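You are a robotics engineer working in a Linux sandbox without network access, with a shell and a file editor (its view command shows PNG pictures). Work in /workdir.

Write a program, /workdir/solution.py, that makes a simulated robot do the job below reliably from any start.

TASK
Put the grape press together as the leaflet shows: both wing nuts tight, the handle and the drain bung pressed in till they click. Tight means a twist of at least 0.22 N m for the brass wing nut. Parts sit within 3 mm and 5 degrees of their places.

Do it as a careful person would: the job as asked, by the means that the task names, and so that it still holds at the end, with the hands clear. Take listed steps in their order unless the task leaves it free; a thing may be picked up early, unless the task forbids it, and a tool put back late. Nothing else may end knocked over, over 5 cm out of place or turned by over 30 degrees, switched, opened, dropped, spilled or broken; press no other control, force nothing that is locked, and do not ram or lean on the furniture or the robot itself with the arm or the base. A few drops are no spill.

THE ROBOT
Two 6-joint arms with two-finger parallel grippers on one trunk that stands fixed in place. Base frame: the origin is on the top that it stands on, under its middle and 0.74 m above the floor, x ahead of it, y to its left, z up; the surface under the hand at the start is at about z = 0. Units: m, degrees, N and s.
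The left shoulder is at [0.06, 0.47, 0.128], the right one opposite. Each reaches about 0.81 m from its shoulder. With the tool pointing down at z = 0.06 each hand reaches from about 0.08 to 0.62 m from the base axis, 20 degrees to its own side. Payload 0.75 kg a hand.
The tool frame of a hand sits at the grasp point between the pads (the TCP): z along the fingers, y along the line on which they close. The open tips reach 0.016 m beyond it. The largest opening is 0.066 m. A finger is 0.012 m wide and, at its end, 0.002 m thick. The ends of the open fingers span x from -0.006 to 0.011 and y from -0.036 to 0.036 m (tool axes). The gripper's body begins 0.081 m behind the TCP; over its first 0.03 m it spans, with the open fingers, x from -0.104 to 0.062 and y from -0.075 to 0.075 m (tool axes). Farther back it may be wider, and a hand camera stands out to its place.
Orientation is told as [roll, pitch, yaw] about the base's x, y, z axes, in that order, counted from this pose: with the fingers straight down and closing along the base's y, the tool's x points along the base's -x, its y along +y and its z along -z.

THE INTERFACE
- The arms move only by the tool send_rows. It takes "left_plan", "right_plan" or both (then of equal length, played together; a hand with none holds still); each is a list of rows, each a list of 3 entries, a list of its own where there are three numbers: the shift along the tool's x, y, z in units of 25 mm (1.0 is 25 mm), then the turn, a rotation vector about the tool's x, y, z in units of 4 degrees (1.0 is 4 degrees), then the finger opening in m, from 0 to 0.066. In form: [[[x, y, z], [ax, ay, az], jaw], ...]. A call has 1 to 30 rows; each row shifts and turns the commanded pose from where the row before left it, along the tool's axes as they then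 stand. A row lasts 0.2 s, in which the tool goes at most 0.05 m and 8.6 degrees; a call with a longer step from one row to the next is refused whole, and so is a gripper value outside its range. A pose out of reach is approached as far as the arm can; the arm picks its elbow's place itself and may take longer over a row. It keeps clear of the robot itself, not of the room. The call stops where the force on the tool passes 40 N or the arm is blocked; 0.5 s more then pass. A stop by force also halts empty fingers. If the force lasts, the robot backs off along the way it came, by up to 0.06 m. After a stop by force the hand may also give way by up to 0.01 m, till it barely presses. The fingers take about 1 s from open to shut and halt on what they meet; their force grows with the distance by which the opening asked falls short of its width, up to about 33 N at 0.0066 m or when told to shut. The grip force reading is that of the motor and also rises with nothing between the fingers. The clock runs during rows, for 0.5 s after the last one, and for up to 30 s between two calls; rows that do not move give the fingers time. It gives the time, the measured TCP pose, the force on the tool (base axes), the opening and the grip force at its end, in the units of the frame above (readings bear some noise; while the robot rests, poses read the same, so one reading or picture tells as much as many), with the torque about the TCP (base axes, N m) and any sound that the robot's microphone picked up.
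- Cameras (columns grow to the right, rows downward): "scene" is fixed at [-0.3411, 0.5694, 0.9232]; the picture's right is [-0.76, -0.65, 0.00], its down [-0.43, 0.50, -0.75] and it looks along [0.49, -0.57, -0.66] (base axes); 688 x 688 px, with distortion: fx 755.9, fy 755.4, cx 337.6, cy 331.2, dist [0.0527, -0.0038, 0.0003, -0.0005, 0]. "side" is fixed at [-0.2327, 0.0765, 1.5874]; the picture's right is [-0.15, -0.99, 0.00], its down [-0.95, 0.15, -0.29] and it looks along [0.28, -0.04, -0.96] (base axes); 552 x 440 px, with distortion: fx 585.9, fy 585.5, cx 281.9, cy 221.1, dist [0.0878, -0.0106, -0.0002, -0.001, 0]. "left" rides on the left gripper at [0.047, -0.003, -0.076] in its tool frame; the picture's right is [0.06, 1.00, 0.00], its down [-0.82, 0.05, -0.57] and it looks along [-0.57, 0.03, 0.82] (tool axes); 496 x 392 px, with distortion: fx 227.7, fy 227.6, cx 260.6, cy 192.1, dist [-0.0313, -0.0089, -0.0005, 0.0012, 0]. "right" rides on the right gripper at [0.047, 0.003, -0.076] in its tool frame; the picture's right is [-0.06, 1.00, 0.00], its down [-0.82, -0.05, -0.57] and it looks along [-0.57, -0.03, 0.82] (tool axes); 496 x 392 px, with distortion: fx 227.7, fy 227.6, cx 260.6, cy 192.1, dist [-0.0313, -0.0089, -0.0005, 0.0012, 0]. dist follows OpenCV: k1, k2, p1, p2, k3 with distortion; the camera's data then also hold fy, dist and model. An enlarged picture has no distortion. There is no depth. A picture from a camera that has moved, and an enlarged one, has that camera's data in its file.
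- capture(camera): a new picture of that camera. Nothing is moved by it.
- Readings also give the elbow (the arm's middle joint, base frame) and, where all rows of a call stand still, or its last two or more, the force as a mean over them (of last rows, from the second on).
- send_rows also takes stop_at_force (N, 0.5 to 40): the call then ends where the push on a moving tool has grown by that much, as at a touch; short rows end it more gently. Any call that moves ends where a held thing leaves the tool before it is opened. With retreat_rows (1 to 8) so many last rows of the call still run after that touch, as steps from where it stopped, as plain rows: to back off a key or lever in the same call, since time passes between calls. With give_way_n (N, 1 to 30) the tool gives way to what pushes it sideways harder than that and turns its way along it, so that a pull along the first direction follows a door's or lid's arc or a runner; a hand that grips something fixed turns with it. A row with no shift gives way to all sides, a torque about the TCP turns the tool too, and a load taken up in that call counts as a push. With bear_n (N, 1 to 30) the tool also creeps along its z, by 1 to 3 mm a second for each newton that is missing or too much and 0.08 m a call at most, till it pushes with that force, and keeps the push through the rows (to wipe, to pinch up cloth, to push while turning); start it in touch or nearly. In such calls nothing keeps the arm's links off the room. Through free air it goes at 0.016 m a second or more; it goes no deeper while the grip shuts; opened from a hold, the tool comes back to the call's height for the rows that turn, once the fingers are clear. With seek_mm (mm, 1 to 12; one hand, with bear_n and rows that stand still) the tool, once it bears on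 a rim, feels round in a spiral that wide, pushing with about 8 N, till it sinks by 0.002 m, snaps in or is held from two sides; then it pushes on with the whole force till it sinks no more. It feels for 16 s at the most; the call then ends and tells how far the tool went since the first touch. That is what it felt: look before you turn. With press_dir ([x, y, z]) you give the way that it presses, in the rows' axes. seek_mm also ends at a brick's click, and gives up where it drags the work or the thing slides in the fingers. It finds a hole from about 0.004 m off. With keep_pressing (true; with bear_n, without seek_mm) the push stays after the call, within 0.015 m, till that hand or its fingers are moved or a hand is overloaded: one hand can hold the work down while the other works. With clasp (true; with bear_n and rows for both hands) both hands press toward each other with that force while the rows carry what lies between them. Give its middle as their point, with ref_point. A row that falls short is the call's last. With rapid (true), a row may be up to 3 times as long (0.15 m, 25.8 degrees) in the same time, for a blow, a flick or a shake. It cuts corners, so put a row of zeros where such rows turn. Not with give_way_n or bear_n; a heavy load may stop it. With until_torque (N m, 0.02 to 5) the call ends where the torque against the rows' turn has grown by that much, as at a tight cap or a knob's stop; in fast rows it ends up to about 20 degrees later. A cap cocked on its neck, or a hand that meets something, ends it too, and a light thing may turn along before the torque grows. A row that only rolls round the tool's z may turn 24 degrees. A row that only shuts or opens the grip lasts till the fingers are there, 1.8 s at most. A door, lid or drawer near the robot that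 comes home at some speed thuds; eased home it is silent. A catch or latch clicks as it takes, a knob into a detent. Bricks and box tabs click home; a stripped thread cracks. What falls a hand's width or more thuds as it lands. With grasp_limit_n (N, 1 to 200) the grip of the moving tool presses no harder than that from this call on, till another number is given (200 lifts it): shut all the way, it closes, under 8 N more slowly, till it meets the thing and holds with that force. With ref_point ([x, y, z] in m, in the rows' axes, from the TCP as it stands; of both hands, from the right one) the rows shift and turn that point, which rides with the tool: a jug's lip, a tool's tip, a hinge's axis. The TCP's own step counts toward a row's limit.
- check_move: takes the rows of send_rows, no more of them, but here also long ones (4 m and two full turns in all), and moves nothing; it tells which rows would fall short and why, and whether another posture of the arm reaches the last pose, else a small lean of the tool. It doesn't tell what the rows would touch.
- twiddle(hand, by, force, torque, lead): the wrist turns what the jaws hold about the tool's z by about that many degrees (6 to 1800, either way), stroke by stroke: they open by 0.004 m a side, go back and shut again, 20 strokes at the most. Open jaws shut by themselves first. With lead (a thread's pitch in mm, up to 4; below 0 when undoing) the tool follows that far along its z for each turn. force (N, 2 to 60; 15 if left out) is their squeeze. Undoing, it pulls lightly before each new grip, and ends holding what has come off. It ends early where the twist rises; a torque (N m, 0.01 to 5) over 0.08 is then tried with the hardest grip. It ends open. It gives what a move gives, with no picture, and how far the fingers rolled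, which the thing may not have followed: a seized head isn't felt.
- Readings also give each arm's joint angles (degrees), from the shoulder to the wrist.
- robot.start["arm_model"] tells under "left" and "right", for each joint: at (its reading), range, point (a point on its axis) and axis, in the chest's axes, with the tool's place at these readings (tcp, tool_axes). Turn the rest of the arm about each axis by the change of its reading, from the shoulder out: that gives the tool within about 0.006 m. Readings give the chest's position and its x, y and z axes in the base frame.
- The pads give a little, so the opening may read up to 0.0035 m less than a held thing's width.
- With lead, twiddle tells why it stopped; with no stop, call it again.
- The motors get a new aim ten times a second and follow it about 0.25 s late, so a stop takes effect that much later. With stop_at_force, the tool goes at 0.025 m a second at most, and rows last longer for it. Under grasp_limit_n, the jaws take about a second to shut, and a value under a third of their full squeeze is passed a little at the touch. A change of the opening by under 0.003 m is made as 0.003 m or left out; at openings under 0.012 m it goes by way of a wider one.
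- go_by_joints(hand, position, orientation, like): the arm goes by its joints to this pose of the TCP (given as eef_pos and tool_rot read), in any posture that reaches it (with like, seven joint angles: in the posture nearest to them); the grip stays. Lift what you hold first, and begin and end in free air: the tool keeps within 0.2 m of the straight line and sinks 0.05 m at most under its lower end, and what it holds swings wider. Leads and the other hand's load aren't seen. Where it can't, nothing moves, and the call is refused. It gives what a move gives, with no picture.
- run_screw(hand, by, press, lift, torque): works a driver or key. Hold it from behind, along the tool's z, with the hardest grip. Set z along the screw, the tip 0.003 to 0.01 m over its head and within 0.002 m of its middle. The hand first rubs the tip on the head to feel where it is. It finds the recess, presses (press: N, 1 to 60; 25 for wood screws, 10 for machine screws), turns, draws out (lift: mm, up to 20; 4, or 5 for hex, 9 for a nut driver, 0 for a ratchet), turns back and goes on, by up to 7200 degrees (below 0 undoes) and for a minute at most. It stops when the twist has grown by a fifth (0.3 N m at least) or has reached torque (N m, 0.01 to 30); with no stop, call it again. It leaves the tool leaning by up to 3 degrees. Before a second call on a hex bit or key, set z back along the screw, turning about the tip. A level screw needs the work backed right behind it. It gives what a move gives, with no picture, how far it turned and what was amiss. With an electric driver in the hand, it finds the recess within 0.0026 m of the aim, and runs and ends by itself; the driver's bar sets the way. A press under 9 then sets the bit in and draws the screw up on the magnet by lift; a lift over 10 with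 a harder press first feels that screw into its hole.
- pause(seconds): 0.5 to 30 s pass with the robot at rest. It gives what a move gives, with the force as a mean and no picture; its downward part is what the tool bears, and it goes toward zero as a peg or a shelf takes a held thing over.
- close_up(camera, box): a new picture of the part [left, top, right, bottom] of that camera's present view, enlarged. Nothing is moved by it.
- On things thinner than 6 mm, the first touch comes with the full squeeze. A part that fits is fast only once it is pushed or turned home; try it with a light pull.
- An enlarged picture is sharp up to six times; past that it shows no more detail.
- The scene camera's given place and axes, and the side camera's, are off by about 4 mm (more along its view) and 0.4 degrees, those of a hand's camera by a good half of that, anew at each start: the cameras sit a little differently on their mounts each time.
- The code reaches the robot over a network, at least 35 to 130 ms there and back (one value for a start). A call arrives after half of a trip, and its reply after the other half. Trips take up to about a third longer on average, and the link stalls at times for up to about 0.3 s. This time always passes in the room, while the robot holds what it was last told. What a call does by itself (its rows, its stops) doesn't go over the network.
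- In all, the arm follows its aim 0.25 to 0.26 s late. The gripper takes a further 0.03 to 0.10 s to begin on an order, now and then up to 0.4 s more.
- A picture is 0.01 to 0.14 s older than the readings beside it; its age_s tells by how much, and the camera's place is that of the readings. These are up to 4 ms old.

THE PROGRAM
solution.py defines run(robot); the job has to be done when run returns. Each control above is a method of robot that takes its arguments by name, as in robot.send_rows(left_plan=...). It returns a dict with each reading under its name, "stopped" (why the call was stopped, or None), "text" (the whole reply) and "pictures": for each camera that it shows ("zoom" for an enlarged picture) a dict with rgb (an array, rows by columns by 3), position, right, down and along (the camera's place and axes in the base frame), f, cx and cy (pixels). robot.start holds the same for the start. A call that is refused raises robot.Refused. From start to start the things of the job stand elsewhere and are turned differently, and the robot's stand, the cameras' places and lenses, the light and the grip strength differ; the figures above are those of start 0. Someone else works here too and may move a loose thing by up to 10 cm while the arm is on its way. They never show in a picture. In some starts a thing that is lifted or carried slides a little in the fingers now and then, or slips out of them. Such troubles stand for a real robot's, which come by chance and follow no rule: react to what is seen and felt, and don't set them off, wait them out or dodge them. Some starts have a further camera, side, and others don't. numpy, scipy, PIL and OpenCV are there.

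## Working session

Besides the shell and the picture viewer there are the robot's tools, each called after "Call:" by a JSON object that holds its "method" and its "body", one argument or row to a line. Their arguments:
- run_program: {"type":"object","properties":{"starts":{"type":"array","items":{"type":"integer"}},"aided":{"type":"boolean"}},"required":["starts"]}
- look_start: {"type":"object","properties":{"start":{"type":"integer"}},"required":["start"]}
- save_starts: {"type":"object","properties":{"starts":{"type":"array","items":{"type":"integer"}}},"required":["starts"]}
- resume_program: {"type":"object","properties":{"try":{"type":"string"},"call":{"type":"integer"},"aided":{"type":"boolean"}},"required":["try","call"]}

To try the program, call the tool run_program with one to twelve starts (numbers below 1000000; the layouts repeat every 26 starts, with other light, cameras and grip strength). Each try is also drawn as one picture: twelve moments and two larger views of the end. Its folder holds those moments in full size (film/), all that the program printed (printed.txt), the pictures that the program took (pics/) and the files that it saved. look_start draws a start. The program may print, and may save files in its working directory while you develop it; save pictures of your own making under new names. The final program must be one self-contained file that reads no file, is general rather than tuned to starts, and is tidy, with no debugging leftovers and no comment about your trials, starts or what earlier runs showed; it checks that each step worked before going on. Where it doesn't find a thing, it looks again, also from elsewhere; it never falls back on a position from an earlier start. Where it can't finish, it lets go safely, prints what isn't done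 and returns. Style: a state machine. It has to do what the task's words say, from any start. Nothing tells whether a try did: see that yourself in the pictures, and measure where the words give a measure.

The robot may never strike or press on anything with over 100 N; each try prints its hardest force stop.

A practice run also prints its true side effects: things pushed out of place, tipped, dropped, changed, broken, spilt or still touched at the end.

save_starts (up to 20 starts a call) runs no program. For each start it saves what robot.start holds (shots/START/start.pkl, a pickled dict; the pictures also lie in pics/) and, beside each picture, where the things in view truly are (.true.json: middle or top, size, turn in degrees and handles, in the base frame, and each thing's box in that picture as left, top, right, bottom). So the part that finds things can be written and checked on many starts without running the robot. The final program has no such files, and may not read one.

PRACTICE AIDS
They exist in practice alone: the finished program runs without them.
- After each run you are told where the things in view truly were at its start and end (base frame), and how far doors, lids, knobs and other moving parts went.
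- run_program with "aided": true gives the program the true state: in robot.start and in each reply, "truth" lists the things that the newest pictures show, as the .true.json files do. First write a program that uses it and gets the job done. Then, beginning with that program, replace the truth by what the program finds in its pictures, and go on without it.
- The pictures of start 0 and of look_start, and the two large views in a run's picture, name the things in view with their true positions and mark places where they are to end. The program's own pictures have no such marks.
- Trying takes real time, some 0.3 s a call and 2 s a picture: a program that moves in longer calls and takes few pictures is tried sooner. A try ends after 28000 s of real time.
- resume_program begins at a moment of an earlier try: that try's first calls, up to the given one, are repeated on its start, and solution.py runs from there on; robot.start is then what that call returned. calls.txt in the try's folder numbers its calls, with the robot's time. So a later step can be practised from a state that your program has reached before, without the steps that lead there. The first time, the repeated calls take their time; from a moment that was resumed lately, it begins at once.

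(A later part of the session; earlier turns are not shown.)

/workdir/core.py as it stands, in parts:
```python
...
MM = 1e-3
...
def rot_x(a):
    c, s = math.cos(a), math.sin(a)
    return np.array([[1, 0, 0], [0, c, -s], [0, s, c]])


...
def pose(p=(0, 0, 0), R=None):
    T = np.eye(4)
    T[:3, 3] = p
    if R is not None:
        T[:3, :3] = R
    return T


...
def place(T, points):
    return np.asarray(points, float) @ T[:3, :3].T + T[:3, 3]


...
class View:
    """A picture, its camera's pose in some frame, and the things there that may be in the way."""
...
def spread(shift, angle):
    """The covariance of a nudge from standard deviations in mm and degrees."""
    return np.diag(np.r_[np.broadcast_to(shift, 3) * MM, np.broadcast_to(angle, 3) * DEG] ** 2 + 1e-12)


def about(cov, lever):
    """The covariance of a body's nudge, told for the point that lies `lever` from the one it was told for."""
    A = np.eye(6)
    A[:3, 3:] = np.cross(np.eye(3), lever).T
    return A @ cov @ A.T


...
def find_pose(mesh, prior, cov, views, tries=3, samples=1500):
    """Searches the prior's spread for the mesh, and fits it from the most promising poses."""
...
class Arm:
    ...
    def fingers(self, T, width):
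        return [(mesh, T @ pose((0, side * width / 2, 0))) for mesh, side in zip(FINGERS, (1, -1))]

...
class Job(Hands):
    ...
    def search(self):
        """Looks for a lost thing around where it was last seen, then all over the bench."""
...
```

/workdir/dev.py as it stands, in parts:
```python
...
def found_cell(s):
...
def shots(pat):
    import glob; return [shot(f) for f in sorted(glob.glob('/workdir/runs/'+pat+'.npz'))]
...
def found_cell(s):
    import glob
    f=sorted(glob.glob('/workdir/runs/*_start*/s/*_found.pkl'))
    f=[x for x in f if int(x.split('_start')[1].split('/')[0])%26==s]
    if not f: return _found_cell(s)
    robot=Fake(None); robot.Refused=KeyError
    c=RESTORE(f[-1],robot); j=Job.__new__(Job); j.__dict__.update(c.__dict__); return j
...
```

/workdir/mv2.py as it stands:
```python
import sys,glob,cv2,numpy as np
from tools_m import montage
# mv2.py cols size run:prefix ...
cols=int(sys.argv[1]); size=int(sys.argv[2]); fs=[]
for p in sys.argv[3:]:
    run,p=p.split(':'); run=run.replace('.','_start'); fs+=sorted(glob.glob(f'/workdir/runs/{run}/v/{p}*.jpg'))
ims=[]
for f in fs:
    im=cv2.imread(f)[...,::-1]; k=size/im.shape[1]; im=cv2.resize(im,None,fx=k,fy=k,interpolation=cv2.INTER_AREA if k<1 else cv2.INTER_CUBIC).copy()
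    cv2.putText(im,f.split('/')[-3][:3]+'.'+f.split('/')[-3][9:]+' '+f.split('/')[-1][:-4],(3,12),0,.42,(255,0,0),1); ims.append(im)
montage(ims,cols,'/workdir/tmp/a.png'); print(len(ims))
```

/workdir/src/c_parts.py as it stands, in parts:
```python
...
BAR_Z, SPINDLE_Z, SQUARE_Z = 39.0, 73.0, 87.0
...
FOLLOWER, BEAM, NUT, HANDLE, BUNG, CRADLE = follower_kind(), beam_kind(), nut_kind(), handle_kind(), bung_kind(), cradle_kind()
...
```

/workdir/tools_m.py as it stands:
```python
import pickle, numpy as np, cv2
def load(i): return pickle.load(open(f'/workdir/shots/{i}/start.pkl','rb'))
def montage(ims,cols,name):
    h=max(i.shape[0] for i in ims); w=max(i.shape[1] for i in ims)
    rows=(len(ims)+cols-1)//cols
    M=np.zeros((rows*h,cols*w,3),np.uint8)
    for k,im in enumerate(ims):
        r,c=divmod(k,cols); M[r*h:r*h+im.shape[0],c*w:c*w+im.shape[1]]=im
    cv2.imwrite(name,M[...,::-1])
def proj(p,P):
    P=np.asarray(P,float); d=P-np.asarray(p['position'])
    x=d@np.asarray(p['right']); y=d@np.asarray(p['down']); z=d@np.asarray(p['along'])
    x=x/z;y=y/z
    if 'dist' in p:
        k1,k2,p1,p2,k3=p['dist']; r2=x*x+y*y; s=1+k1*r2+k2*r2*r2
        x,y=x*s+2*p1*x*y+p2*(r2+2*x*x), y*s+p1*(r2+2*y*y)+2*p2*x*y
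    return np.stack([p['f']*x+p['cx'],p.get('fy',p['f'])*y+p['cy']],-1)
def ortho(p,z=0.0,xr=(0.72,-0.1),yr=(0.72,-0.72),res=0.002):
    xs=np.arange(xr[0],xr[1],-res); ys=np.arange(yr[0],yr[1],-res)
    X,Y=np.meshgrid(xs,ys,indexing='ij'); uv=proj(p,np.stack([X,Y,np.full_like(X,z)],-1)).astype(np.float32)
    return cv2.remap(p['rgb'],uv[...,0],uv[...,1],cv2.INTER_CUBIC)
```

```bash
cd /workdir; for r in 225 222 209 219; do echo "#### $r"; ./lg 055_start$r 150 | sed -n '/FAULT beam/,/== left wing/p' | grep -v "unsettled\|share\|snap" | head -34 | cut -d' ' -f1,3-; done; for r in 212 226 207 215; do ./lg 055_start$r 150 | sed -n '/FAULT beam/,/== left wing/p' | grep "FAULT\|seated\|swayed" | cut -d' ' -f1,3-; done
```

```text
#### 225
467 FAULT beam askew 0.01
471 refit beam [1.9 1.2 -1.1|1.9 -0.5 -1.2] 0.40 271 0.42 0.12 0.37 0.42
471 seated [1.9 1.2 -1.1|1.9 -0.5 -1.2] high 2.62 False
471 == left wing nut left grip 2 4.20 [ 0.19 -0.08 -0.  ] [0.29 0.09 0.18]
#### 222
523 FAULT beam askew 0.01
527 refit beam [1.0 -1.6 1.9|0.2 0.1 0.6] 0.06 394 0.06 0.07 0.07 0.06
527 SETBACK check beam the beam is not where it was ['refit_in_seat', 'refit']
531 press left 2 0.00 [-59.79  19.83  70.17   0.    90.   -59.98]
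535 refit beam [0.8 0.8 -0.5|0.9 0.0 -0.1] 0.05 668 0.07 0.04 0.05 0.07
535 SETBACK press beam the beam is not where it was ['refit_in_seat', 'refit']
539 press left 16 0.00 [-60.26  19.36  70.89   0.    89.75 119.55]
542 refit beam [2.1 1.0 -3.3|-2.0 -0.3 -3.5] 0.11 688 0.17 0.14 0.17 0.17
542 SETBACK press beam the beam is not where it was ['refit_in_seat', 'refit']
560 search beam 0.00 [(0.23, array([0.24, 0.09, 0.02]), array([-0.81,  0.58,  0.  ])), (0.19, array([0.25, 0.1 , 0.06]), array([-0., -0.,  1.]))]
560 search beam 0.13 [(0.43, array([0.26, 0.01, 0.14]), array([-0.99,  0.11,  0.  ])), (0.38, array([0.27, 0.07, 0.14]), array([-1.  ,  0.09,  0.
562 refit beam [-60.4 49.8 -0.4|0.3 -1.4 -177.1] 0.17 558 0.12
563 refit beam [-62.4 49.8 -3.6|3.4 -16.2 -177.0] 0.16 420 0.20
566 refit beam [0.6 0.3 -0.4|1.4 0.0 -0.2] 0.32 477 0.32
567 refit beam [-94.9 19.2 30.9|27.3 1.4 176.9] 0.35 691 0.34
570 refit beam [-11.9 8.5 -0.7|-0.9 -1.5 4.6] 0.10 554 0.22 0.13 0.26 0.22
571 refit beam [-16.9 1.1 -5.1|-3.6 4.6 1.2] 0.10 545 0.26 0.23 0.25 0.26
600 search beam 0.00 [(0.2, array([0.24, 0.09, 0.02]), array([ 0.83, -0.56,  0.  ])), (0.18, array([0.2 , 0.03, 0.06]), array([ 0., -0.,  1.])), 
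600 search beam 0.13 [(0.43, array([0.25, 0.01, 0.14]), array([ 0.99, -0.11,  0.  ])), (0.38, array([ 0.25, -0.05,  0.14]), array([-0.99,  0.14, 
602 refit beam [11.0 -4.0 0.9|0.7 1.1 3.9] 0.16 582 0.16
603 refit beam [12.0 -5.5 -4.5|-9.0 -5.1 3.1] 0.18 430 0.16
606 refit beam [94.0 -11.4 -0.5|1.7 4.9 179.4] 0.34 472 0.26
607 refit beam [-0.2 1.4 20.0|3.9 19.5 0.5] 0.38 632 0.27
608 SETBACK search beam the beam is not to be found []
626 search beam 0.00 [(0.17, array([ 0.22, -0.06,  0.02]), array([-0.95, -0.3 ,  0.  ]))]
626 search beam 0.13 [(0.44, array([0.25, 0.01, 0.14]), array([ 0.99, -0.11, -0.  ])), (0.36, array([0.25, 0.1 , 0.14]), array([ 0.99,  0.11, -0.
628 refit beam [94.9 -7.0 0.2|1.2 4.6 179.0] 0.33 477 0.23
629 refit beam [0.0 11.8 26.5|1.2 17.5 -0.6] 0.38 669 0.37
632 refit beam [-11.1 -1.9 -0.6|0.2 -0.8 1.3] 0.11 499 0.19 0.14 0.25 0.19
633 refit beam [-7.3 0.5 11.3|10.4 2.4 -1.6] 0.07 488 0.43 0.23 0.25 0.43
634 == beam left grip 12 5.81 [0.25 0.   0.1 ] [0.29 0.   0.12]
636 refit beam [1.1 3.9 -0.5|1.8 -0.8 -3.9] 0.16 578 0.61
638 at [-1.3 0.3 -0.9|0.2 -0.0 -0.2] q [-85.34  17.43  88.85  52.92  68.96 -95.76]
642 shut [-0.0 -0.3 1.2|0.0 -0.2 -0.2] 14.70 30.70
#### 209
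488 FAULT beam askew 0.01
492 refit beam [-2.2 -5.8 3.4|-4.8 5.7 2.9] 0.37 613 0.40 0.69 0.69 0.40
492 seated [0.1 -4.9 19.7|-5.8 3.9 1.7] high 31.24 False
492 press right 2 0.14 [  59.31   21.25   67.94    0.     90.81 -121.2 ]
496 refit beam [-0.5 1.1 0.6|0.2 -0.1 -0.1] 0.55 539
503 push 7.72 [-0.5 -0.8 9.1|1.0 -0.7 -0.1] w 0.00
504 swayed [1.2 1.6 8.9|0.7 -0.4 -0.1]
505 push 15.44 [0.3 0.1 16.8|2.3 -1.3 0.1] w 0.00
506 swayed [0.6 0.2 16.8|0.3 -0.2 -0.1]
509 refit beam [-0.5 0.3 -0.0|-0.2 0.9 -0.1] 0.57 472
509 seated [-0.8 -3.5 20.3|-5.8 4.7 1.6] high 32.00 False
509 press right 16 0.21 [58.84 21.77 67.14  0.   91.09 58.34]
512 refit beam [1.8 1.7 -1.7|0.5 -1.1 0.2] 0.57 606
519 push 9.62 [-0.5 -0.1 13.1|1.7 -1.0 -0.0] w 0.00
520 swayed [1.2 0.7 12.9|0.3 0.1 -0.2]
523 refit beam [-0.4 -1.9 1.0|-0.3 0.3 -0.1] 0.56 671
523 seated [0.6 -3.7 19.6|-5.6 3.9 1.7] high 30.84 False
523 press right 1 0.27 [  62.02   18.53   72.43   -7.05   85.25 -118.13]
526 refit beam [-3.7 0.1 -1.5|1.1 2.2 -0.5] 0.61 424
533 push 9.03 [0.2 -0.7 14.1|1.7 -1.1 -0.1] w 0.00
534 swayed [1.4 -0.1 13.7|-0.1 -0.3 -0.1]
537 refit beam [-2.2 0.2 -0.5|0.2 2.0 -0.2] 0.61 383
537 seated [-5.4 -3.5 17.7|-4.2 8.1 1.3] high 26.74 False
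537 press right 17 0.27 [61.54 18.98 71.64 -7.02 85.53 61.35]
540 refit beam [4.6 0.2 2.5|-0.6 -2.9 1.1] 0.55 681
547 push 9.89 [-0.6 -0.5 12.6|1.5 -0.5 -0.3] w 0.00
548 swayed [0.8 1.4 12.2|0.4 -0.2 -0.5]
551 refit beam [0.8 -0.1 -0.1|-0.3 -0.7 -0.2] 0.55 700
551 seated [0.0 -3.5 20.0|-5.2 4.5 2.0] high 30.48 False
551 SETBACK check beam the beam stands too high []
555 == relay beam right grip 5 1.24 [ 0.3  -0.    0.14] [ 0.1  -0.18  0.  ]
557 refit beam [-0.9 3.9 -0.7|-0.5 0.4 -0.5] 0.62 444
559 at [-0.9 0.5 -1.5|0.1 0.3 0.1] q [ 54.16  17.62  79.14  27.97  60.24 -45.13]
563 shut [0.2 -1.2 -0.6|-0.3 -0.1 0.1] 33.40 33.30
#### 219
496 FAULT beam askew 0.00
500 refit beam [0.7 0.4 -0.6|1.1 0.7 -2.3] 0.30 621 0.42 0.64 0.64 0.42
500 seated [4.6 8.0 17.0|6.2 -4.8 2.0] high 29.31 False
500 press left 16 0.01 [-60.06  19.73  70.21   0.    90.06 119.44]
504 refit beam [-6.8 -3.8 2.2|-0.4 1.4 -0.3] 0.63 594
511 push 9.97 [-0.4 0.3 12.3|-1.8 -1.1 0.0] w 0.00
512 swayed [-0.2 -2.3 12.0|-0.5 -0.2 -0.2]
515 refit beam [1.3 0.3 0.1|0.4 -1.3 -0.1] 0.62 679
515 seated [-0.9 4.5 19.3|6.1 -4.7 1.6] high 31.45 False
515 press left 2 0.05 [-59.58  20.21  69.48   0.    90.32 -60.08]
518 refit beam [1.2 -0.3 1.1|0.2 1.0 0.4] 0.68 673
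525 push 7.91 [0.1 -0.4 8.6|-1.4 -0.8 -0.0] w 0.00
526 push 15.82 [0.0 -0.3 16.4|-2.1 -1.2 -0.0] w 0.00
527 swayed [-1.0 -1.0 16.3|-0.3 -0.1 -0.2]
530 refit beam [0.4 -0.2 -0.1|0.0 -0.5 0.0] 0.67 629
530 seated [0.7 3.9 20.2|6.3 -4.2 1.9] high 32.70 False
530 press left 3 0.27 [-62.36  17.62  73.59   7.14  85.15 -63.24]
533 refit beam [0.6 0.2 -0.4|-0.6 -0.4 -0.2] 0.67 700
540 push 7.60 [-0.1 0.5 9.6|-1.5 -0.8 -0.1] w 0.00
541 swayed [-1.5 -0.9 9.0|-0.3 -0.1 -0.4]
544 refit beam [0.5 0.1 -0.3|-0.0 -0.9 -0.1] 0.66 700
544 seated [1.8 4.2 19.5|5.7 -5.4 1.7] high 31.01 False
544 press left 15 0.27 [-62.86  17.21  74.32   7.17  84.9  116.22]
547 refit beam [-2.1 -2.4 -1.2|0.1 -0.7 -0.0] 0.70 536
554 push 9.58 [0.2 0.4 12.3|-1.6 -0.9 0.1] w 0.00
555 swayed [-1.8 -0.3 12.1|-0.0 0.0 -0.2]
558 refit beam [0.9 -0.1 -0.1|-0.0 -0.7 0.0] 0.65 601
558 seated [0.6 1.7 18.2|5.7 -6.8 1.8] high 29.98 False
558 SETBACK check beam the beam stands too high []
562 == relay beam right grip 3 1.66 [0.29 0.   0.14] [ 0.37 -0.18  0.  ]
565 refit beam [0.6 5.2 0.9|-0.3 0.7 -0.1] 0.72 651
567 at [-0.9 0.5 -0.2|-0.0 0.0 0.0] q [ 61.65  16.05  78.1    8.63  61.16 -34.1 ]
569 shut [0.6 0.2 0.2|0.0 -0.2 -0.0] 33.60 31.70
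570 !! send_rows stopped in row 5 (right hand): F 40 N ; cmd=meas [] [88.1, 76.4] 
504 FAULT beam early
508 seated [0.6 -0.1 -0.7|-0.1 0.2 0.1] high -0.44 False
453 FAULT beam askew 0.01
457 seated [3.5 -3.2 27.2|-0.8 0.3 -2.0] high 28.95 False
470 swayed [0.6 -0.6 8.1|-1.1 0.6 -0.1]
475 seated [-0.4 -1.4 -0.5|-0.4 0.7 0.3] high 0.40 False
495 FAULT beam early
499 seated [0.9 0.9 -1.8|0.1 -0.1 0.2] high -1.68 False
724 FAULT beam askew 0.00
728 seated [-0.9 -0.6 -1.5|-0.7 -0.3 -0.2] high -0.13 False
```

```bash
cd /workdir && ./lg 055_start222 150 | sed -n '/^634/,/SKIP/p' | grep -v "unsettled\|share\|snap\|SETBACK" | cut -d' ' -f1,3- | head -50; ./py mv2.py 3 480 055.222:0633 055.222:0636 055.222:0646_snap_recover0 055.225:0471 055.209:0509 055.219:0515 | tail -1
```

```text
634 == beam left grip 12 5.81 [0.25 0.   0.1 ] [0.29 0.   0.12]
636 refit beam [1.1 3.9 -0.5|1.8 -0.8 -3.9] 0.16 578 0.61
638 at [-1.3 0.3 -0.9|0.2 -0.0 -0.2] q [-85.34  17.43  88.85  52.92  68.96 -95.76]
642 shut [-0.0 -0.3 1.2|0.0 -0.2 -0.2] 14.70 30.70
646 == relay beam right grip 3 3.80 [0.25 0.01 0.09] [ 0.4  -0.18  0.  ]
650 refit beam [-2.7 0.0 -0.7|1.5 -0.3 2.1] 0.64 700
652 at [-2.4 -0.4 0.4|-0.0 0.1 0.4] q [ 66.19  18.68  81.9    6.82  60.5  -20.52]
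656 shut [-0.3 -1.1 -0.5|-0.1 0.2 -0.2] 33.50 31.20
658 hold beam [-2.7 -0.2 0.9|-0.5 -1.1 0.3] 0.46 380 w 33.50
658 hold beam [-2.8 -0.1 1.0|-0.6 -1.1 0.3] 0.46 381 w 33.50
660 hold beam [-0.1 -1.0 0.2|1.1 0.1 -0.3] 0.47 385 w 33.50
660 hold beam [0.0 -0.9 0.1|1.0 0.1 -0.2] 0.46 386 w 33.50
662 down -1.24
665 == beam right grip 12 4.18 [ 0.4  -0.18  0.  ] [0.29 0.   0.12]
668 refit beam [-5.5 0.8 -8.0|1.6 1.9 0.4] 0.55 572
670 at [0.8 0.9 0.2|0.3 -0.1 -0.1] q [  20.87   34.4    82.05   46.35   91.33 -125.42]
673 shut [0.0 0.3 1.2|0.1 -0.0 -0.1] 14.50 31.00
677 == beam right grip 12 5.66 [ 0.39 -0.18 -0.01] [0.29 0.   0.12]
679 refit beam [-0.6 2.6 -2.0|-0.3 -0.9 -0.8] 0.65 572
681 at [-0.7 0.5 1.9|0.1 -0.2 -0.1] q [  21.37   33.1    83.87   46.31   89.34 -125.24]
685 shut [0.5 0.3 0.8|0.1 -0.0 0.1] 14.50 30.80
689 == beam right grip 12 7.15 [ 0.39 -0.18 -0.01] [0.29 0.   0.12]
691 refit beam [0.2 0.7 -0.2|-0.0 -0.2 -0.1] 0.65 583
693 at [0.4 0.1 1.1|0.0 -0.1 0.2] q [  21.42   33.43   83.42   46.12   89.46 -125.21]
695 shut [0.1 0.4 0.7|0.1 0.1 -0.0] 14.50 31.20
699 == beam right grip 12 8.65 [ 0.39 -0.18 -0.01] [0.29 0.   0.12]
701 refit beam [0.9 1.2 -0.4|-0.5 0.4 1.0] 0.64 585
703 at [-0.8 -1.0 1.4|0.1 -0.3 0.1] q [  21.7    34.05   82.24   45.6    90.36 -124.82]
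705 shut [-0.4 -0.5 0.4|-0.1 0.3 0.1] 14.50 30.70
709 == beam right grip 12 10.16 [ 0.39 -0.17 -0.01] [0.29 0.   0.12]
711 refit beam [0.0 -0.4 0.2|-0.1 0.0 0.1] 0.64 587
712 at [0.4 -0.2 4.0|0.2 -0.3 0.3] q [  21.75   34.23   81.32   45.47   91.09 -124.51]
716 shut [-0.6 -0.4 0.1|-0.0 0.0 -0.0] 14.50 31.10
720 == beam right grip 12 11.67 [ 0.39 -0.18 -0.01] [0.29 0.   0.12]
722 refit beam [-0.2 0.6 -0.4|0.2 -0.0 -0.2] 0.65 583
723 at [0.3 0.1 0.2|0.0 -0.1 -0.2] q [  21.72   34.4    82.02   45.85   90.24 -124.6 ]
724 shut [0.4 0.0 0.2|-0.1 -0.0 -0.3] 14.50 30.90
728 == beam right grip 12 13.16 [ 0.39 -0.17 -0.01] [0.29 0.   0.12]
730 refit beam [-0.4 0.9 -0.4|0.2 -0.1 -0.3] 0.64 582
731 at [0.3 -0.3 -0.2|0.0 -0.1 0.1] q [  21.72   34.27   82.44   46.02   89.87 -124.92]
732 shut [0.3 -0.3 -0.2|-0.1 -0.1 0.0] 14.40 30.90
736 SKIP beam
6
```

View /workdir/tmp/a.png

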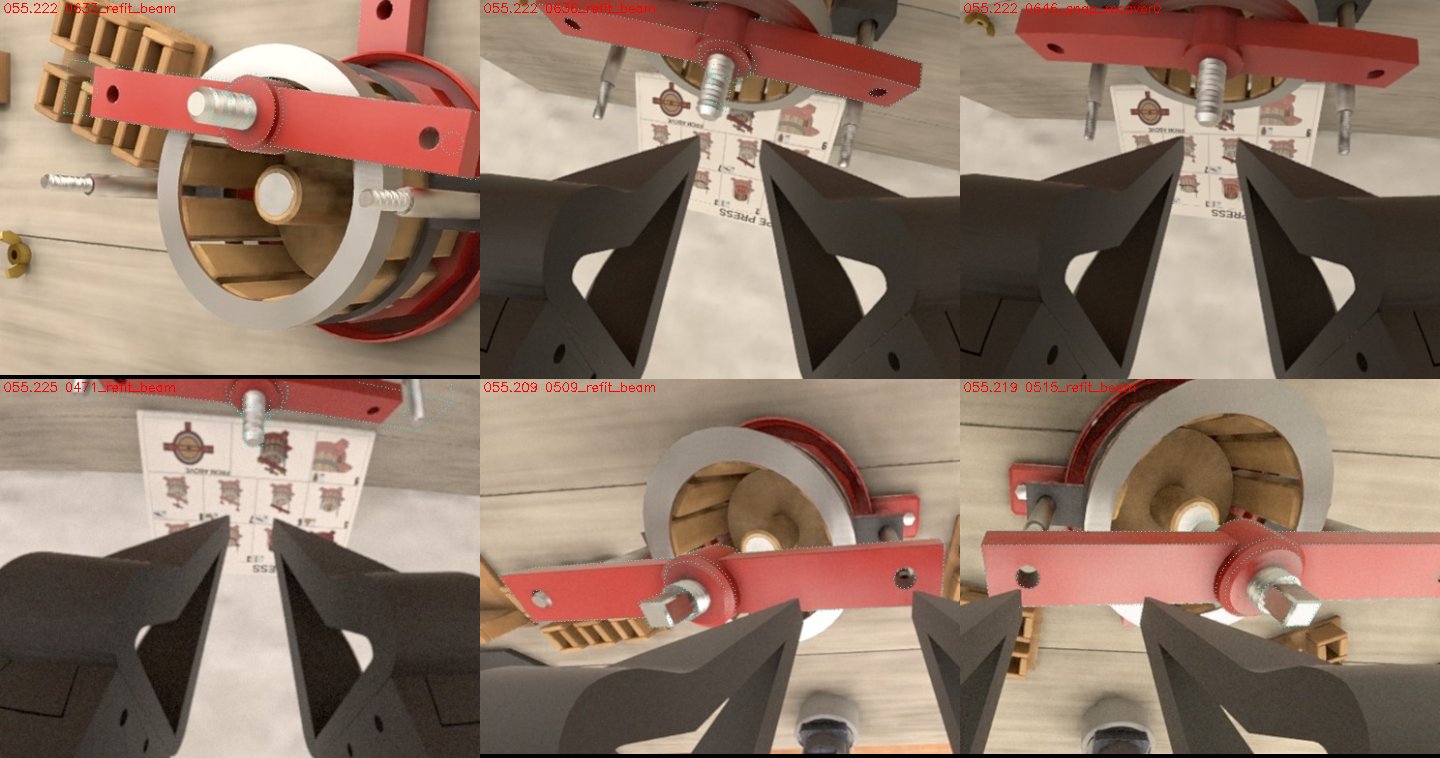

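```bash
cd /workdir && cat > tmp/st6.py <<'E'
import glob,re,sys,collections
D=collections.defaultdict(list)
for f in sorted(sum([glob.glob(f'/workdir/runs/{r}_start*/log.txt') for r in sys.argv[1:]],[])):
    L=[l for l in open(f) if not l.startswith('  ')]
    for a,b in zip(L,L[1:]):
        if b.split()[2:3]==['seated'] and ' refit ' in a:
            m=re.search(r'refit (.*?) \[.*\] (\S+) (\d+)(.*)',a); sh=max([float(m.group(2))]+[float(x) for x in m.group(4).split()])
            D[m.group(1)].append((sh,int(m.group(3)),f.split('/')[3][9:]))
for k,v in D.items():
    v.sort(); print(k,len(v),'median',v[len(v)//2][0],v[:7],'mincount',min(x[1] for x in v))
E
./py tmp/st6.py 049 052 053 054 055; for r in 209 212 219 222 225 226 207 215; do ./lg 055_start$r 150 | sed -n '/FAULT hoop/,/== top/p' | grep "FAULT\|seated\|swayed\|SETBACK\|==" | cut -d' ' -f3-7 | tr '\n' ';' | cut -c1-330; echo; done
```

```text
stave 577 median 0.63 [(0.48, 429, '159'), (0.5, 442, '168'), (0.5, 491, '168'), (0.51, 456, '181'), (0.51, 465, '156'), (0.51, 486, '186'), (0.51, 515, '158')] mincount 270
eared hoop 62 median 0.61 [(0.49, 341, '148'), (0.5, 700, '222'), (0.52, 356, '154'), (0.52, 361, '207'), (0.52, 408, '158'), (0.52, 472, '186'), (0.54, 311, '156')] mincount 280
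top hoop 71 median 0.6 [(0.47, 531, '168'), (0.48, 596, '174'), (0.48, 700, '222'), (0.49, 594, '154'), (0.49, 607, '160'), (0.51, 546, '107'), (0.51, 557, '189')] mincount 497
follower 48 median 0.64 [(0.55, 406, '148'), (0.56, 479, '154'), (0.57, 401, '186'), (0.59, 391, '222'), (0.59, 458, '225'), (0.59, 470, '150'), (0.6, 421, '174')] mincount 381
beam 57 median 0.65 [(0.42, 271, '225'), (0.55, 700, '209'), (0.56, 637, '156'), (0.56, 671, '209'), (0.57, 472, '209'), (0.57, 620, '148'), (0.57, 622, '168')] mincount 271
handle 90 median 0.64 [(0.51, 459, '168'), (0.52, 445, '168'), (0.53, 443, '148'), (0.53, 461, '186'), (0.54, 441, '209'), (0.54, 527, '150'), (0.55, 402, '189')] mincount 402
bung 94 median 0.74 [(0.64, 394, '150'), (0.66, 363, '148'), (0.67, 335, '186'), (0.68, 366, '174'), (0.68, 395, '160'), (0.69, 386, '189'), (0.69, 390, '168')] mincount 301
FAULT hoop;SETBACK insert eared hoop the;seated [-0.1 -0.6 -0.7|0.4 -0.0;== top hoop right grip;

FAULT hoop;SETBACK insert eared hoop the;seated [1.6 -0.4 1.7|-0.5 0.0;== top hoop right grip;

FAULT hoop;SETBACK insert eared hoop the;seated [-0.2 1.1 1.2|0.7 -0.1;== top hoop right grip;

FAULT hoop;SETBACK insert eared hoop the;swayed [0.5 1.4 9.6|0.5 0.1;seated [-0.7 1.3 85.9|-5.5 -2.9;swayed [2.6 -0.4 -3.5|-1.3 0.3;seated [-0.6 1.9 -1.4|-0.1 0.5;== top hoop right grip;

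FAULT hoop;SETBACK insert eared hoop the;swayed [-2.7 -0.3 -4.2|1.3 1.1;seated [0.7 -1.4 -1.7|1.6 -0.1;== top hoop right grip;

FAULT hoop;SETBACK insert eared hoop the;seated [0.2 -0.2 -0.1|0.2 0.2;== top hoop right grip;

FAULT hoop;SETBACK insert eared hoop the;seated [0.8 -0.8 1.1|-0.5 -0.1;== top hoop right grip;

FAULT hoop;SETBACK insert eared hoop the;swayed [1.3 0.1 9.4|-0.2 0.1;seated [2.2 -4.9 96.6|0.5 -0.5;swayed [-1.7 1.7 -7.0|1.9 1.3;seated [0.9 -2.2 0.4|0.6 -0.7;== top hoop right grip;
```

```bash
cd /workdir && sed -n 1,12p src/c_parts.py; sed -n '/^class Kind/,/^def presses/p' src/c_parts.py; cat > tmp/t10.py <<'E'
from dev import *
c=found_cell(14)
for pat in ['055_start222/v/0633*','055_start222/v/0636*','055_start222/v/0650*','055_start222/v/0668*','055_start222/v/0679*','055_start225/v/0471*','054_start186/v/0503*','053_start160/v/0491*','055_start219/v/0565*','054_start189/v/0549*']:
    p,Ts=shots(pat)[0]; view=View(p,p.camera,c.arms[0].fingers(p.tool,p.width)); T=Ts[0]; out=[]
    for k,F in enumerate([np.eye(4),pose(Z*(2*BAR_Z+16)*MM,rot_x(math.pi))]):
        cov=spread((8,8,2.4),(1.6,1.6,3)); f=find_pose(BEAM.mesh,T@F,about(cov,(T@F)[:3,3]-place(T@F,BEAM.centre)),[view]); out.append((round(f.share,2),f.count))
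    print(pat,out)
E
./py tmp/t10.py
```

```text
# ---------------------------------------------------------------- the parts (sizes in mm)

POST_Y, SLOT_RADIUS, DECK_Z = 94.0, 58.0, 30.1
SLEEVE_Z, SHOULDER_Z, STUD_Z = 62.0, 158.3, 188.0
DRAIN_X, SPOUT_Z = -106.0, 21.7
SLOT_ANGLES = [(15 + 30 * k) * DEG for k in range(12)]
STAVE_LENGTH, SLOT_FLOOR_Z, RACK_FLOOR_Z = 115.7, 12.0, 8.0
BAR_Z, SPINDLE_Z, SQUARE_Z = 39.0, 73.0, 87.0
POCKETS = [(x, y) for x in (-46, 0, 46) for y in (-26, 26)]
PINCH, TIP = np.array([3.0, 0, 10.0]), np.array([2.2, 0, 16.0])
class Kind:
    """A sort of thing: its looks, its bulk, the poses it rests in and the ways to hold it.

    `turns` tells how often it looks the same in one turn about its z axis; 0 stands for round.
    After a fall it may also lie in one of the ways `fallen`: turned about its x axis, and rolled about its z axis.
    Each of the `set_downs`, best first, names a resting pose and the angle by which it is tipped from that when let go.
    """

    def __init__(self, name, pieces, solids, turns, rests=(np.eye(4),), mass=0.0, centre_z=0.0, grips=(),
                 fallen=(), set_downs=((0, 0),), presses=()):
        self.name, self.mesh, self.solids, self.turns, self.rests = name, in_mm(*pieces), solids, turns, list(rests)
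        self.mass, self.centre, self.grips, self.presses = mass, Z * centre_z * MM, grips, presses
        self.all_rests = self.rests + [self.lying(rot_x(pitch * DEG) @ rot_z(roll * DEG)) for pitch, roll in fallen]
        self.set_downs = [(self.all_rests[k], self.tipped(self.all_rests[k], rot_x(angle * DEG))) for k, angle in set_downs]
        for grip in grips:
            grip.mass = mass
        a, b = (self.mesh.corners[self.mesh.edges[:, k]] for k in (0, 1))
        points = np.vstack([np.linspace(u, v, 2 + int(norm(v - u) / 0.007)) for u, v in zip(a, b)])
        points = points[np.argsort(-np.linalg.norm(points - self.centre, axis=1))]
        points = points[np.unique(np.round(points / 0.007), axis=0, return_index=True)[1]]
        self.balls = np.column_stack([points, np.zeros(len(points))])
        self.radius = float(np.linalg.norm(points - self.centre, axis=1).max())

    def lying(self, R):
        return pose((*-R[:2] @ self.centre, -(self.mesh.corners @ R[2]).min()), R)

    def tipped(self, rest, R):
        """The turn R about the edge on which the part then stands, in the part's own frame."""
        corners = place(rest, self.mesh.corners)
        edge = corners[np.argmin(corners @ R[2])] * (0, 1, 1)
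        return inverse(rest) @ pose(edge, R) @ pose(-edge) @ rest

    def alike(self, T):
        """The poses that cannot be told from T."""
        count = self.turns or 24
        if not self.turns and abs(T[2, 2]) < 0.7:
            T = T @ flat_pose(0, 0, math.atan2(T[2, 1], T[2, 0]))
        return [T @ flat_pose(0, 0, 2 * math.pi * k / count) for k in range(count)]


def around(count):
    return [rot_z(2 * math.pi * k / count) @ X for k in range(count)]


def base_kind():
    pieces = [lathe([(81.5, 0), (81.5, 20.2), (79.5, 20.2), (79.5, 7.2), (60, 7.2), (60, 0)], RED, 48, closed=True),
              lathe([(72.8, 5), (72.8, DECK_Z)], RED, 12),
              block(43, 32, 0, SPOUT_Z, RED).moved((-100.5, 0, 0)),
              hole(circle(5.1, SPOUT_Z, 16) + (DRAIN_X, 0, 0), RED)]
    slot = hole(oblong(12.1, 23.2, DECK_Z) + (SLOT_RADIUS, 0, 0), RED)
    pieces += [slot.moved(R=rot_z(a)) for a in SLOT_ANGLES]
    solids = [tube(81.5, 0, 21), tube(72, 0, DECK_Z), box(43, 32, 0, SPOUT_Z, (-100.5, 0)), box(37, 261, 0, 12)]
    for side in (1, -1):
        post = joined(lathe([(9.7, 5), (9.7, SLEEVE_Z)], RED, 16), lathe([(6, 57), (6, SHOULDER_Z)], STEEL, 16),
                      lathe([(4, 155), (4, STUD_Z - 1), (3, STUD_Z)], STEEL, 16))
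        pieces += [post.moved((0, side * POST_Y, 0)), block(37, 60.6, 0, 11.3, RED).moved((0, side * 100.3, 0))]
        solids += [tube(r, 0, z, at=(0, side * POST_Y)) for r, z in ((9.7, SLEEVE_Z), (6, SHOULDER_Z), (4, STUD_Z))]
    return Kind("base", pieces, solids, 1)


def stave_kind():
    grips = [Grip((0, 0, STAVE_LENGTH - 8), closing, -Z, tilt, width, width + 14, cost + abs(tilt - 8) / 40)
             for closing, width, cost in ((X, 12, 0), (Y, 23, 0.4)) for tilt in (-8, 0, 8, 16, 24, 32)]
    grips += [Grip((0, 0, STAVE_LENGTH - depth), closing, -Z, tilt, width, width + 14, 0.5, False, PINCH + short * Z)
              for closing, width, short in ((X, 12, 2), (Y, 23, 4.2)) for tilt, depth in ((50, 12), (70, 25), (90, 35), (-60, 20))]
    rings = [oblong(9.2, 20.2, 0, 0.05), oblong(12, 23, 2.2, 1.4), oblong(12, 23, STAVE_LENGTH - 1.4, 1.4),
             oblong(9.2, 20.2, STAVE_LENGTH, 0.05)]
    lying = pose((-58 * MM, 0, 6 * MM), rot_y(90 * DEG)), pose((0, 58 * MM, 11.5 * MM), rot_x(90 * DEG))
    return Kind("stave", [loft(rings, OAK)], [box(12, 23, 0, STAVE_LENGTH)], 2, (np.eye(4), *lying),
                mass=0.025, centre_z=STAVE_LENGTH / 2, grips=grips, set_downs=((0, 0), (1, 0), (2, 0)),
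                presses=presses(STAVE_LENGTH))


def rack_kind(full):
    pieces = [block(136, 97, 0, RACK_FLOOR_Z, OAK)] + [block(29.7, 36.8, 4, 28, OAK).moved((*at, 0)) for at in POCKETS]
    if full:
        pieces += [block(12, 23, RACK_FLOOR_Z, RACK_FLOOR_Z + STAVE_LENGTH, OAK, 1.5).moved((*at, 0)) for at in POCKETS]
    return Kind("rack", pieces, [box(136, 97, 0, RACK_FLOOR_Z), box(122, 89, 0, 28)], 2, centre_z=40 if full else 14)


def hoop_kind():
    pieces = [lathe([(69.5, 0), (69.5, 16), (66, 16), (66, 0)], BLACK, 48, closed=True)]
    for side in (1, -1):
        pieces += [block(40, 26, 0, 16, BLACK).moved((side * 88, 0, 0)), hole(circle(6.7, 16, 16) + (side * POST_Y, 0, 0), BLACK)]
    grips = [Grip((87, 0, 14), closing, -Z, tilt, 42, 56, abs(tilt - 5) / 40) for closing in (X, -X) for tilt in (0, 15, 30, 42)]
    by_the_ear = [Grip((101, 0, 11), -Y * np.sign(tilt), -Z, tilt, 26, 40, abs(tilt) / 60) for tilt in (28, 38, 48, 58, -45, -55, -65)]
    return Kind("eared hoop", pieces, [tube(69.5, 0, 16, 66), box(40, 26, 0, 16, (88, 0)), box(40, 26, 0, 16, (-88, 0))],
                2, mass=0.15, centre_z=8, grips=grips, presses=by_the_ear)


def top_kind():
    pieces = [lathe([(69.5, 0), (69.5, 19), (54.6, 19), (54.6, 16), (66, 16), (66, 0)], TIN, 48, closed=True)]
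    grips = [Grip((62, 0, 18), closing, -Z, tilt, 15, 31, abs(tilt - 10) / 40) for closing in (X, -X) for tilt in (0, 12, 24)]
    return Kind("top hoop", pieces, [tube(69.5, 0, 19, 66), tube(69.5, 16, 19, 54.6)], 0,
                mass=0.12, centre_z=12, grips=grips, presses=presses(19, 62))


def follower_kind():
    pieces = [lathe([(47.5, 0), (50.5, 3), (50.5, 14)], OAK, 48), lathe([(15, 5), (15, 83.6)], OAK),
              lathe([(11, 80), (11, 84)], STEEL)]
    grips = [Grip((0, 0, 73), Y, -Z, tilt, 30, 46, abs(tilt - 8) / 40) for tilt in (-10, 0, 10, 20, 30, 40)]
    grips += [Grip((0, 0, 58), Y, -Z, tilt, 30, 46, 1, False) for tilt in (-85, -72, 72, 85)]
    return Kind("follower", pieces, [tube(50.5, 0, 14), tube(15, 0, 84)], 0, mass=0.12, centre_z=25, grips=grips,
                fallen=[(117, 0)], set_downs=((0, 0), (0, 38), (1, 0)), presses=presses(84))


def beam_kind():
    pieces = [block(220, 26, BAR_Z, BAR_Z + 16, RED), lathe([(17, 35), (17, 59), (14.5, 62)], RED),
              lathe([(7.5, 0), (7.5, SPINDLE_Z)], STEEL, 16), block(10, 10, 60, SQUARE_Z, STEEL)]
    pieces += [hole(circle(4.4, BAR_Z + 16, 16) + (side * POST_Y, 0, 0), RED) for side in (1, -1)]
    grips = [Grip((0, 0, 50), Y, -Z, tilt, 34, 52, abs(tilt - 10) / 40, False) for tilt in (-10, 0, 10, 20, 30, 40)]
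    grips += [Grip((0, 0, SPINDLE_Z + 9.4 + abs(tilt) / 13), X, -Z, tilt, 10, 26, abs(tilt - 5) / 40)
              for tilt in (-10, 0, 10, 20, 30, 40, 50)]
    grips += [Grip((0, 0, SPINDLE_Z + 7), X, -Z, tilt, 10, 26, 1, False) for tilt in (-45, 55)]
    grips += [Grip((0, 0, 23), X, -Z, tilt, 15, 31, 3, False) for tilt in (-102, 102)]
    return Kind("beam", pieces, [box(220, 26, BAR_Z, BAR_Z + 16), tube(17, 35, 62), tube(8, 0, SQUARE_Z)], 2,
                (np.eye(4), pose(Z * 12 * MM)), mass=0.3, centre_z=46, grips=grips, fallen=[(90, 0)],
                set_downs=((0, 0), (2, 0)), presses=presses(BAR_Z + 16, 72))


def nut_kind():
    wing = [(8.5, 1), (16, 4.1), (20.3, 13), (19.4, 21.1), (12.9, 22.1), (8.5, 10.9)]
    wing = loft([np.array([(x, y, z) for x, z in wing]) for y in (2.2, -2.2)], BRASS)
    pieces = [lathe([(9.3, 0), (9.3, 11)], BRASS), hole(circle(4.2, 11, 12), BRASS), wing, wing.moved(R=rot_z(math.pi))]
    grips = [Grip((0, 0, 13), X, -Z, tilt, 40.4, 54, cost, pinch=11.5 * Z)
             for tilt, cost in ((0, 0), (4, 1), (-4, 1), (12, 2.2), (20, 3), (-12, 2.2), (-20, 3))]
    grips += [Grip((0, 0, 15), X, -Z, tilt, 40.4, 56, 1, False) for tilt in (-30, 30)]
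    grips += [Grip((0, 0, 7.5), Y, -Z, tilt, 18.6, 30, 0.5, False, PINCH + 3.5 * Z) for tilt in (0, 20, -25)]
    grips += [RoughGrip((0, 0, height), rot_z(side * slant * DEG) @ X, -Z, tilt, width, width + 14, cost)
              for slant, height, width, cost in ((13, 14, 40, 1.5), (34, 8.5, 34, 3), (56, 8, 22, 2), (73, 8, 19, 1.5))
              for side in (1, -1) for tilt in (0, -30, 30)]
    grips += [Grip((0, 0, 10.5), X, -Z, tilt, 40.4, 54, 1, False, PINCH + 2 * Z) for tilt in (-150, -120, -78, 76, 86, 120, 150)]
    grips += [RoughGrip((0, 0, 15), rot_z(slant * DEG) @ X, -Z, tilt, 40, 54, 2, PINCH + Z * (1.3 if abs(tilt) < 80 else -1))
              for slant in (17, -17) for tilt in (-90, -66, -54, 54, 66, 90)]
    return Kind("wing nut", pieces, [tube(9.3, 0, 11), box(40.4, 4.4, 3, 22)], 2, mass=0.03, centre_z=9, grips=grips,
                fallen=[(90, 19), (90, -19), (123, 0), (180, 0)], set_downs=((0, 0), (0, 30), (1, 0), (2, 0), (3, 0)))


def handle_kind():
    barrel = lathe([(5.3, 8), (8.2, 20), (9.2, 44.1), (7.2, 52.3), (3.1, 54.3)], OAK, 16)
    pieces = [loft([oblong(23.8, 23.8, 0), oblong(23.8, 23.8, 27.8), oblong(20.2, 20.2, 30)], BLACK),
              hole(oblong(10.5, 10.5, 0), BLACK).moved(R=rot_x(math.pi))]
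    pieces += [barrel.moved((0, 0, 19.8), rot_y(side * 90 * DEG)) for side in (1, -1)]
    grips = [Grip((0, 0, 14), Y, -Z, tilt, 24, 40, abs(tilt - 5) / 40) for tilt in (-10, 0, 10, 20, 30)]
    grips += [Grip((end * 30, 0, 19.8), rot_x(roll * DEG) @ Z * end * side, rot_x(roll * DEG) @ -Y, tilt * side, 16.8, 26,
                   abs(tilt) / 60, False, PINCH + 2.5 * Z)
              for end in (1, -1) for side in (1, -1) for roll, tilt in ((20, 0), (18, 12), (0, 0), (0, 25))]
    grips += [Grip((0, 0, 4), X, -Z, tilt, 24, 36, 0.5, False, PINCH + 2.5 * Z) for tilt in (-145, -132, 132, 145)]
    return Kind("handle", pieces, [box(24, 24, 0, 30), box(108, 17, 11, 29)], 2,
                (np.eye(4), pose((0, 18 * MM, 12 * MM), rot_x(90 * DEG))), mass=0.08, centre_z=18, grips=grips,
                fallen=[(180, 0)], set_downs=((0, 18), (1, 0)), presses=presses(30))


def bung_kind():
    pieces = [lathe([(9, 12), (9, 30), (7, 32)], OAK), lathe([(4, 0), (5, 2.2), (5, 14)], OAK, 16)]
    grips = [Grip((0, 0, 25), Y, -Z, tilt, 18, 34, cost, True, PINCH + 3.5 * Z)
             for tilt, cost in ((-45, 0), (-38, 0), (-55, 0.4), (30, 1.2), (38, 1.5), (48, 2.5))]
    grips += [Grip((0, 0, 22), Y, -Z, tilt, 18, 32, 0.3, False, PINCH + 2 * Z) for tilt in (-140, -120, -90, -65, 60, 90, 115, 132)]
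    grips += [RoughGrip((0, 0, height), rot_x(side * slant * DEG) @ Y, X, tilt, width, width + 16, cost)
              for slant, height, width, cost in ((20, 22, 23, 1.5), (42, 22, 27, 3), (68, 18, 32, 3), (90, 16, 32, 1.5))
              for side in (1, -1) for tilt in (0, -30, 30)]
    return Kind("bung", pieces, [tube(9, 12, 32), tube(5, 0, 12)], 0,
                (pose((-20 * MM, 0, 9 * MM), rot_y(90 * DEG)),), mass=0.005, centre_z=20, grips=grips, fallen=[(0, 0), (180, 0)],
                presses=presses(32, tilts=(-35, -25, -12, 0, 12, 25)))


def cradle_kind():
    pieces = [block(164, 52, 0, 6, OAK)]
    for x in (66, -66):
        pieces += [block(20, 44, 3, 48, OAK).moved((x, 0, 0))] + [block(20, 8, 45, 54, OAK).moved((x, y, 0)) for y in (18, -18)]
    return Kind("cradle", pieces, [box(164, 52, 0, 6), box(20, 44, 0, 54, (66, 0)), box(20, 44, 0, 54, (-66, 0))], 2, centre_z=20)


def leaflet_kind():
    slope = pose(R=rot_y(28 * DEG))
    return Kind("leaflet", [block(2, 421, 0, 292, PAPER).moved(R=slope[:3, :3])],
                [box(40, 431, 0, 297, (15, 0)).moved(slope), box(160, 431, 0, 30, (80, 0))], 1, centre_z=100)


BASE, STAVE, RACK, FULL_RACK, HOOP, TOP = base_kind(), stave_kind(), rack_kind(False), rack_kind(True), hoop_kind(), top_kind()
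FOLLOWER, BEAM, NUT, HANDLE, BUNG, CRADLE = follower_kind(), beam_kind(), nut_kind(), handle_kind(), bung_kind(), cradle_kind()
LEAFLET = leaflet_kind()
BLOCK = Kind("block", [block(40, 40, 0, 20, OAK), hole(circle(5.3, 20, 16), OAK)], [box(40, 40, 0, 20)], 4, centre_z=10)


class Seat:
    """A place in the press: the part's pose in the base's frame, and the heights over it at which the part may catch.

    Where a part is not put all the way down in one go, the first stretch ends at the height `free`.
    It is brought to a halt `over` the first of those heights.
    """

    def __init__(self, name, kind, x, y, z, yaw, gates, free=None, over=8):
        self.name, self.kind, self.T = name, kind, flat_pose(x * MM, y * MM, yaw, z * MM)
        self.slide = 0.0 if free is None else (free - z) * MM
        self.gates = [(gate - z) * MM - self.slide for gate in gates]
        self.clicks = kind in (HANDLE, BUNG)
        self.lift = self.gates[0] + over * MM

    def way_down(self, home):
        """Poses at which the part may stop on its way to the pose `home`, from the top down."""
        return [raised(home, z) for z in np.arange(0, self.slide + self.gates[0] + MM, 0.012)[::-1]]


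STAVE_TOP_Z, BEAM_Z = SLOT_FLOOR_Z + STAVE_LENGTH, SHOULDER_Z - BAR_Z
SLOTS = [Seat(f"stave {k + 1}", STAVE, SLOT_RADIUS * math.cos(a), SLOT_RADIUS * math.sin(a), SLOT_FLOOR_Z, a, [DECK_Z])
         for k, a in enumerate(np.take(SLOT_ANGLES, [2, 3, 8, 9, 1, 4, 7, 10, 0, 5, 6, 11]))]
HOOP_SEAT = Seat("eared hoop", HOOP, 0, 0, SLEEVE_Z, 90 * DEG, [STUD_Z, SHOULDER_Z, STAVE_TOP_Z], STAVE_TOP_Z - 5)
TOP_SEAT = Seat("top hoop", TOP, 0, 0, STAVE_TOP_Z - 16, 0, [STAVE_TOP_Z], STAVE_TOP_Z - 8)
FOLLOWER_SEAT = Seat("follower", FOLLOWER, 0, 0, DECK_Z, 0, [STAVE_TOP_Z + 3])
BEAM_SEAT = Seat("beam", BEAM, 0, 0, BEAM_Z, 90 * DEG, [STUD_Z - BAR_Z - 0.5])
NUT_SEATS = [Seat(f"{hand} wing nut", NUT, 0, side * POST_Y, SHOULDER_Z + 16.5, 0, [STUD_Z], STUD_Z - 6.5, over=6)
             for hand, side in zip(HANDS, (1, -1))]
HANDLE_SEAT = Seat("handle", HANDLE, 0, 0, BEAM_Z + SPINDLE_Z, 90 * DEG, [BEAM_Z + SQUARE_Z])
BUNG_SEAT = Seat("bung", BUNG, DRAIN_X, 0, SPOUT_Z - 9.7, 0, [SPOUT_Z], over=20)


class Thing:
    """One thing on the bench, in a hand or in the press."""

    def __init__(self, kind, T):
        self.kind, self.T, self.seat, self.checked = kind, T, None, None
        self.failures, self.missed = Counter(), 0

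    @property
    def centre(self):
        return place(self.T, self.kind.centre)

    def solids(self, T=None):
        return [solid.moved(self.T if T is None else T) for solid in self.kind.solids]
055_start222/v/0633* [(0.49, 524), (0.61, 417)]
055_start222/v/0636* [(0.69, 505), (0.72, 439)]
055_start222/v/0650* [(0.64, 700), (0.71, 612)]
055_start222/v/0668* [(0.65, 549), (0.68, 506)]
055_start222/v/0679* [(0.65, 571), (0.67, 536)]
055_start225/v/0471* [(0.39, 288), (0.41, 257)]
054_start186/v/0503* [(0.64, 568), (0.56, 534)]
053_start160/v/0491* [(0.68, 562), (0.69, 519)]
055_start219/v/0565* [(0.73, 647), (0.75, 554)]
054_start189/v/0549* [(0.65, 559), (0.64, 533)]
```

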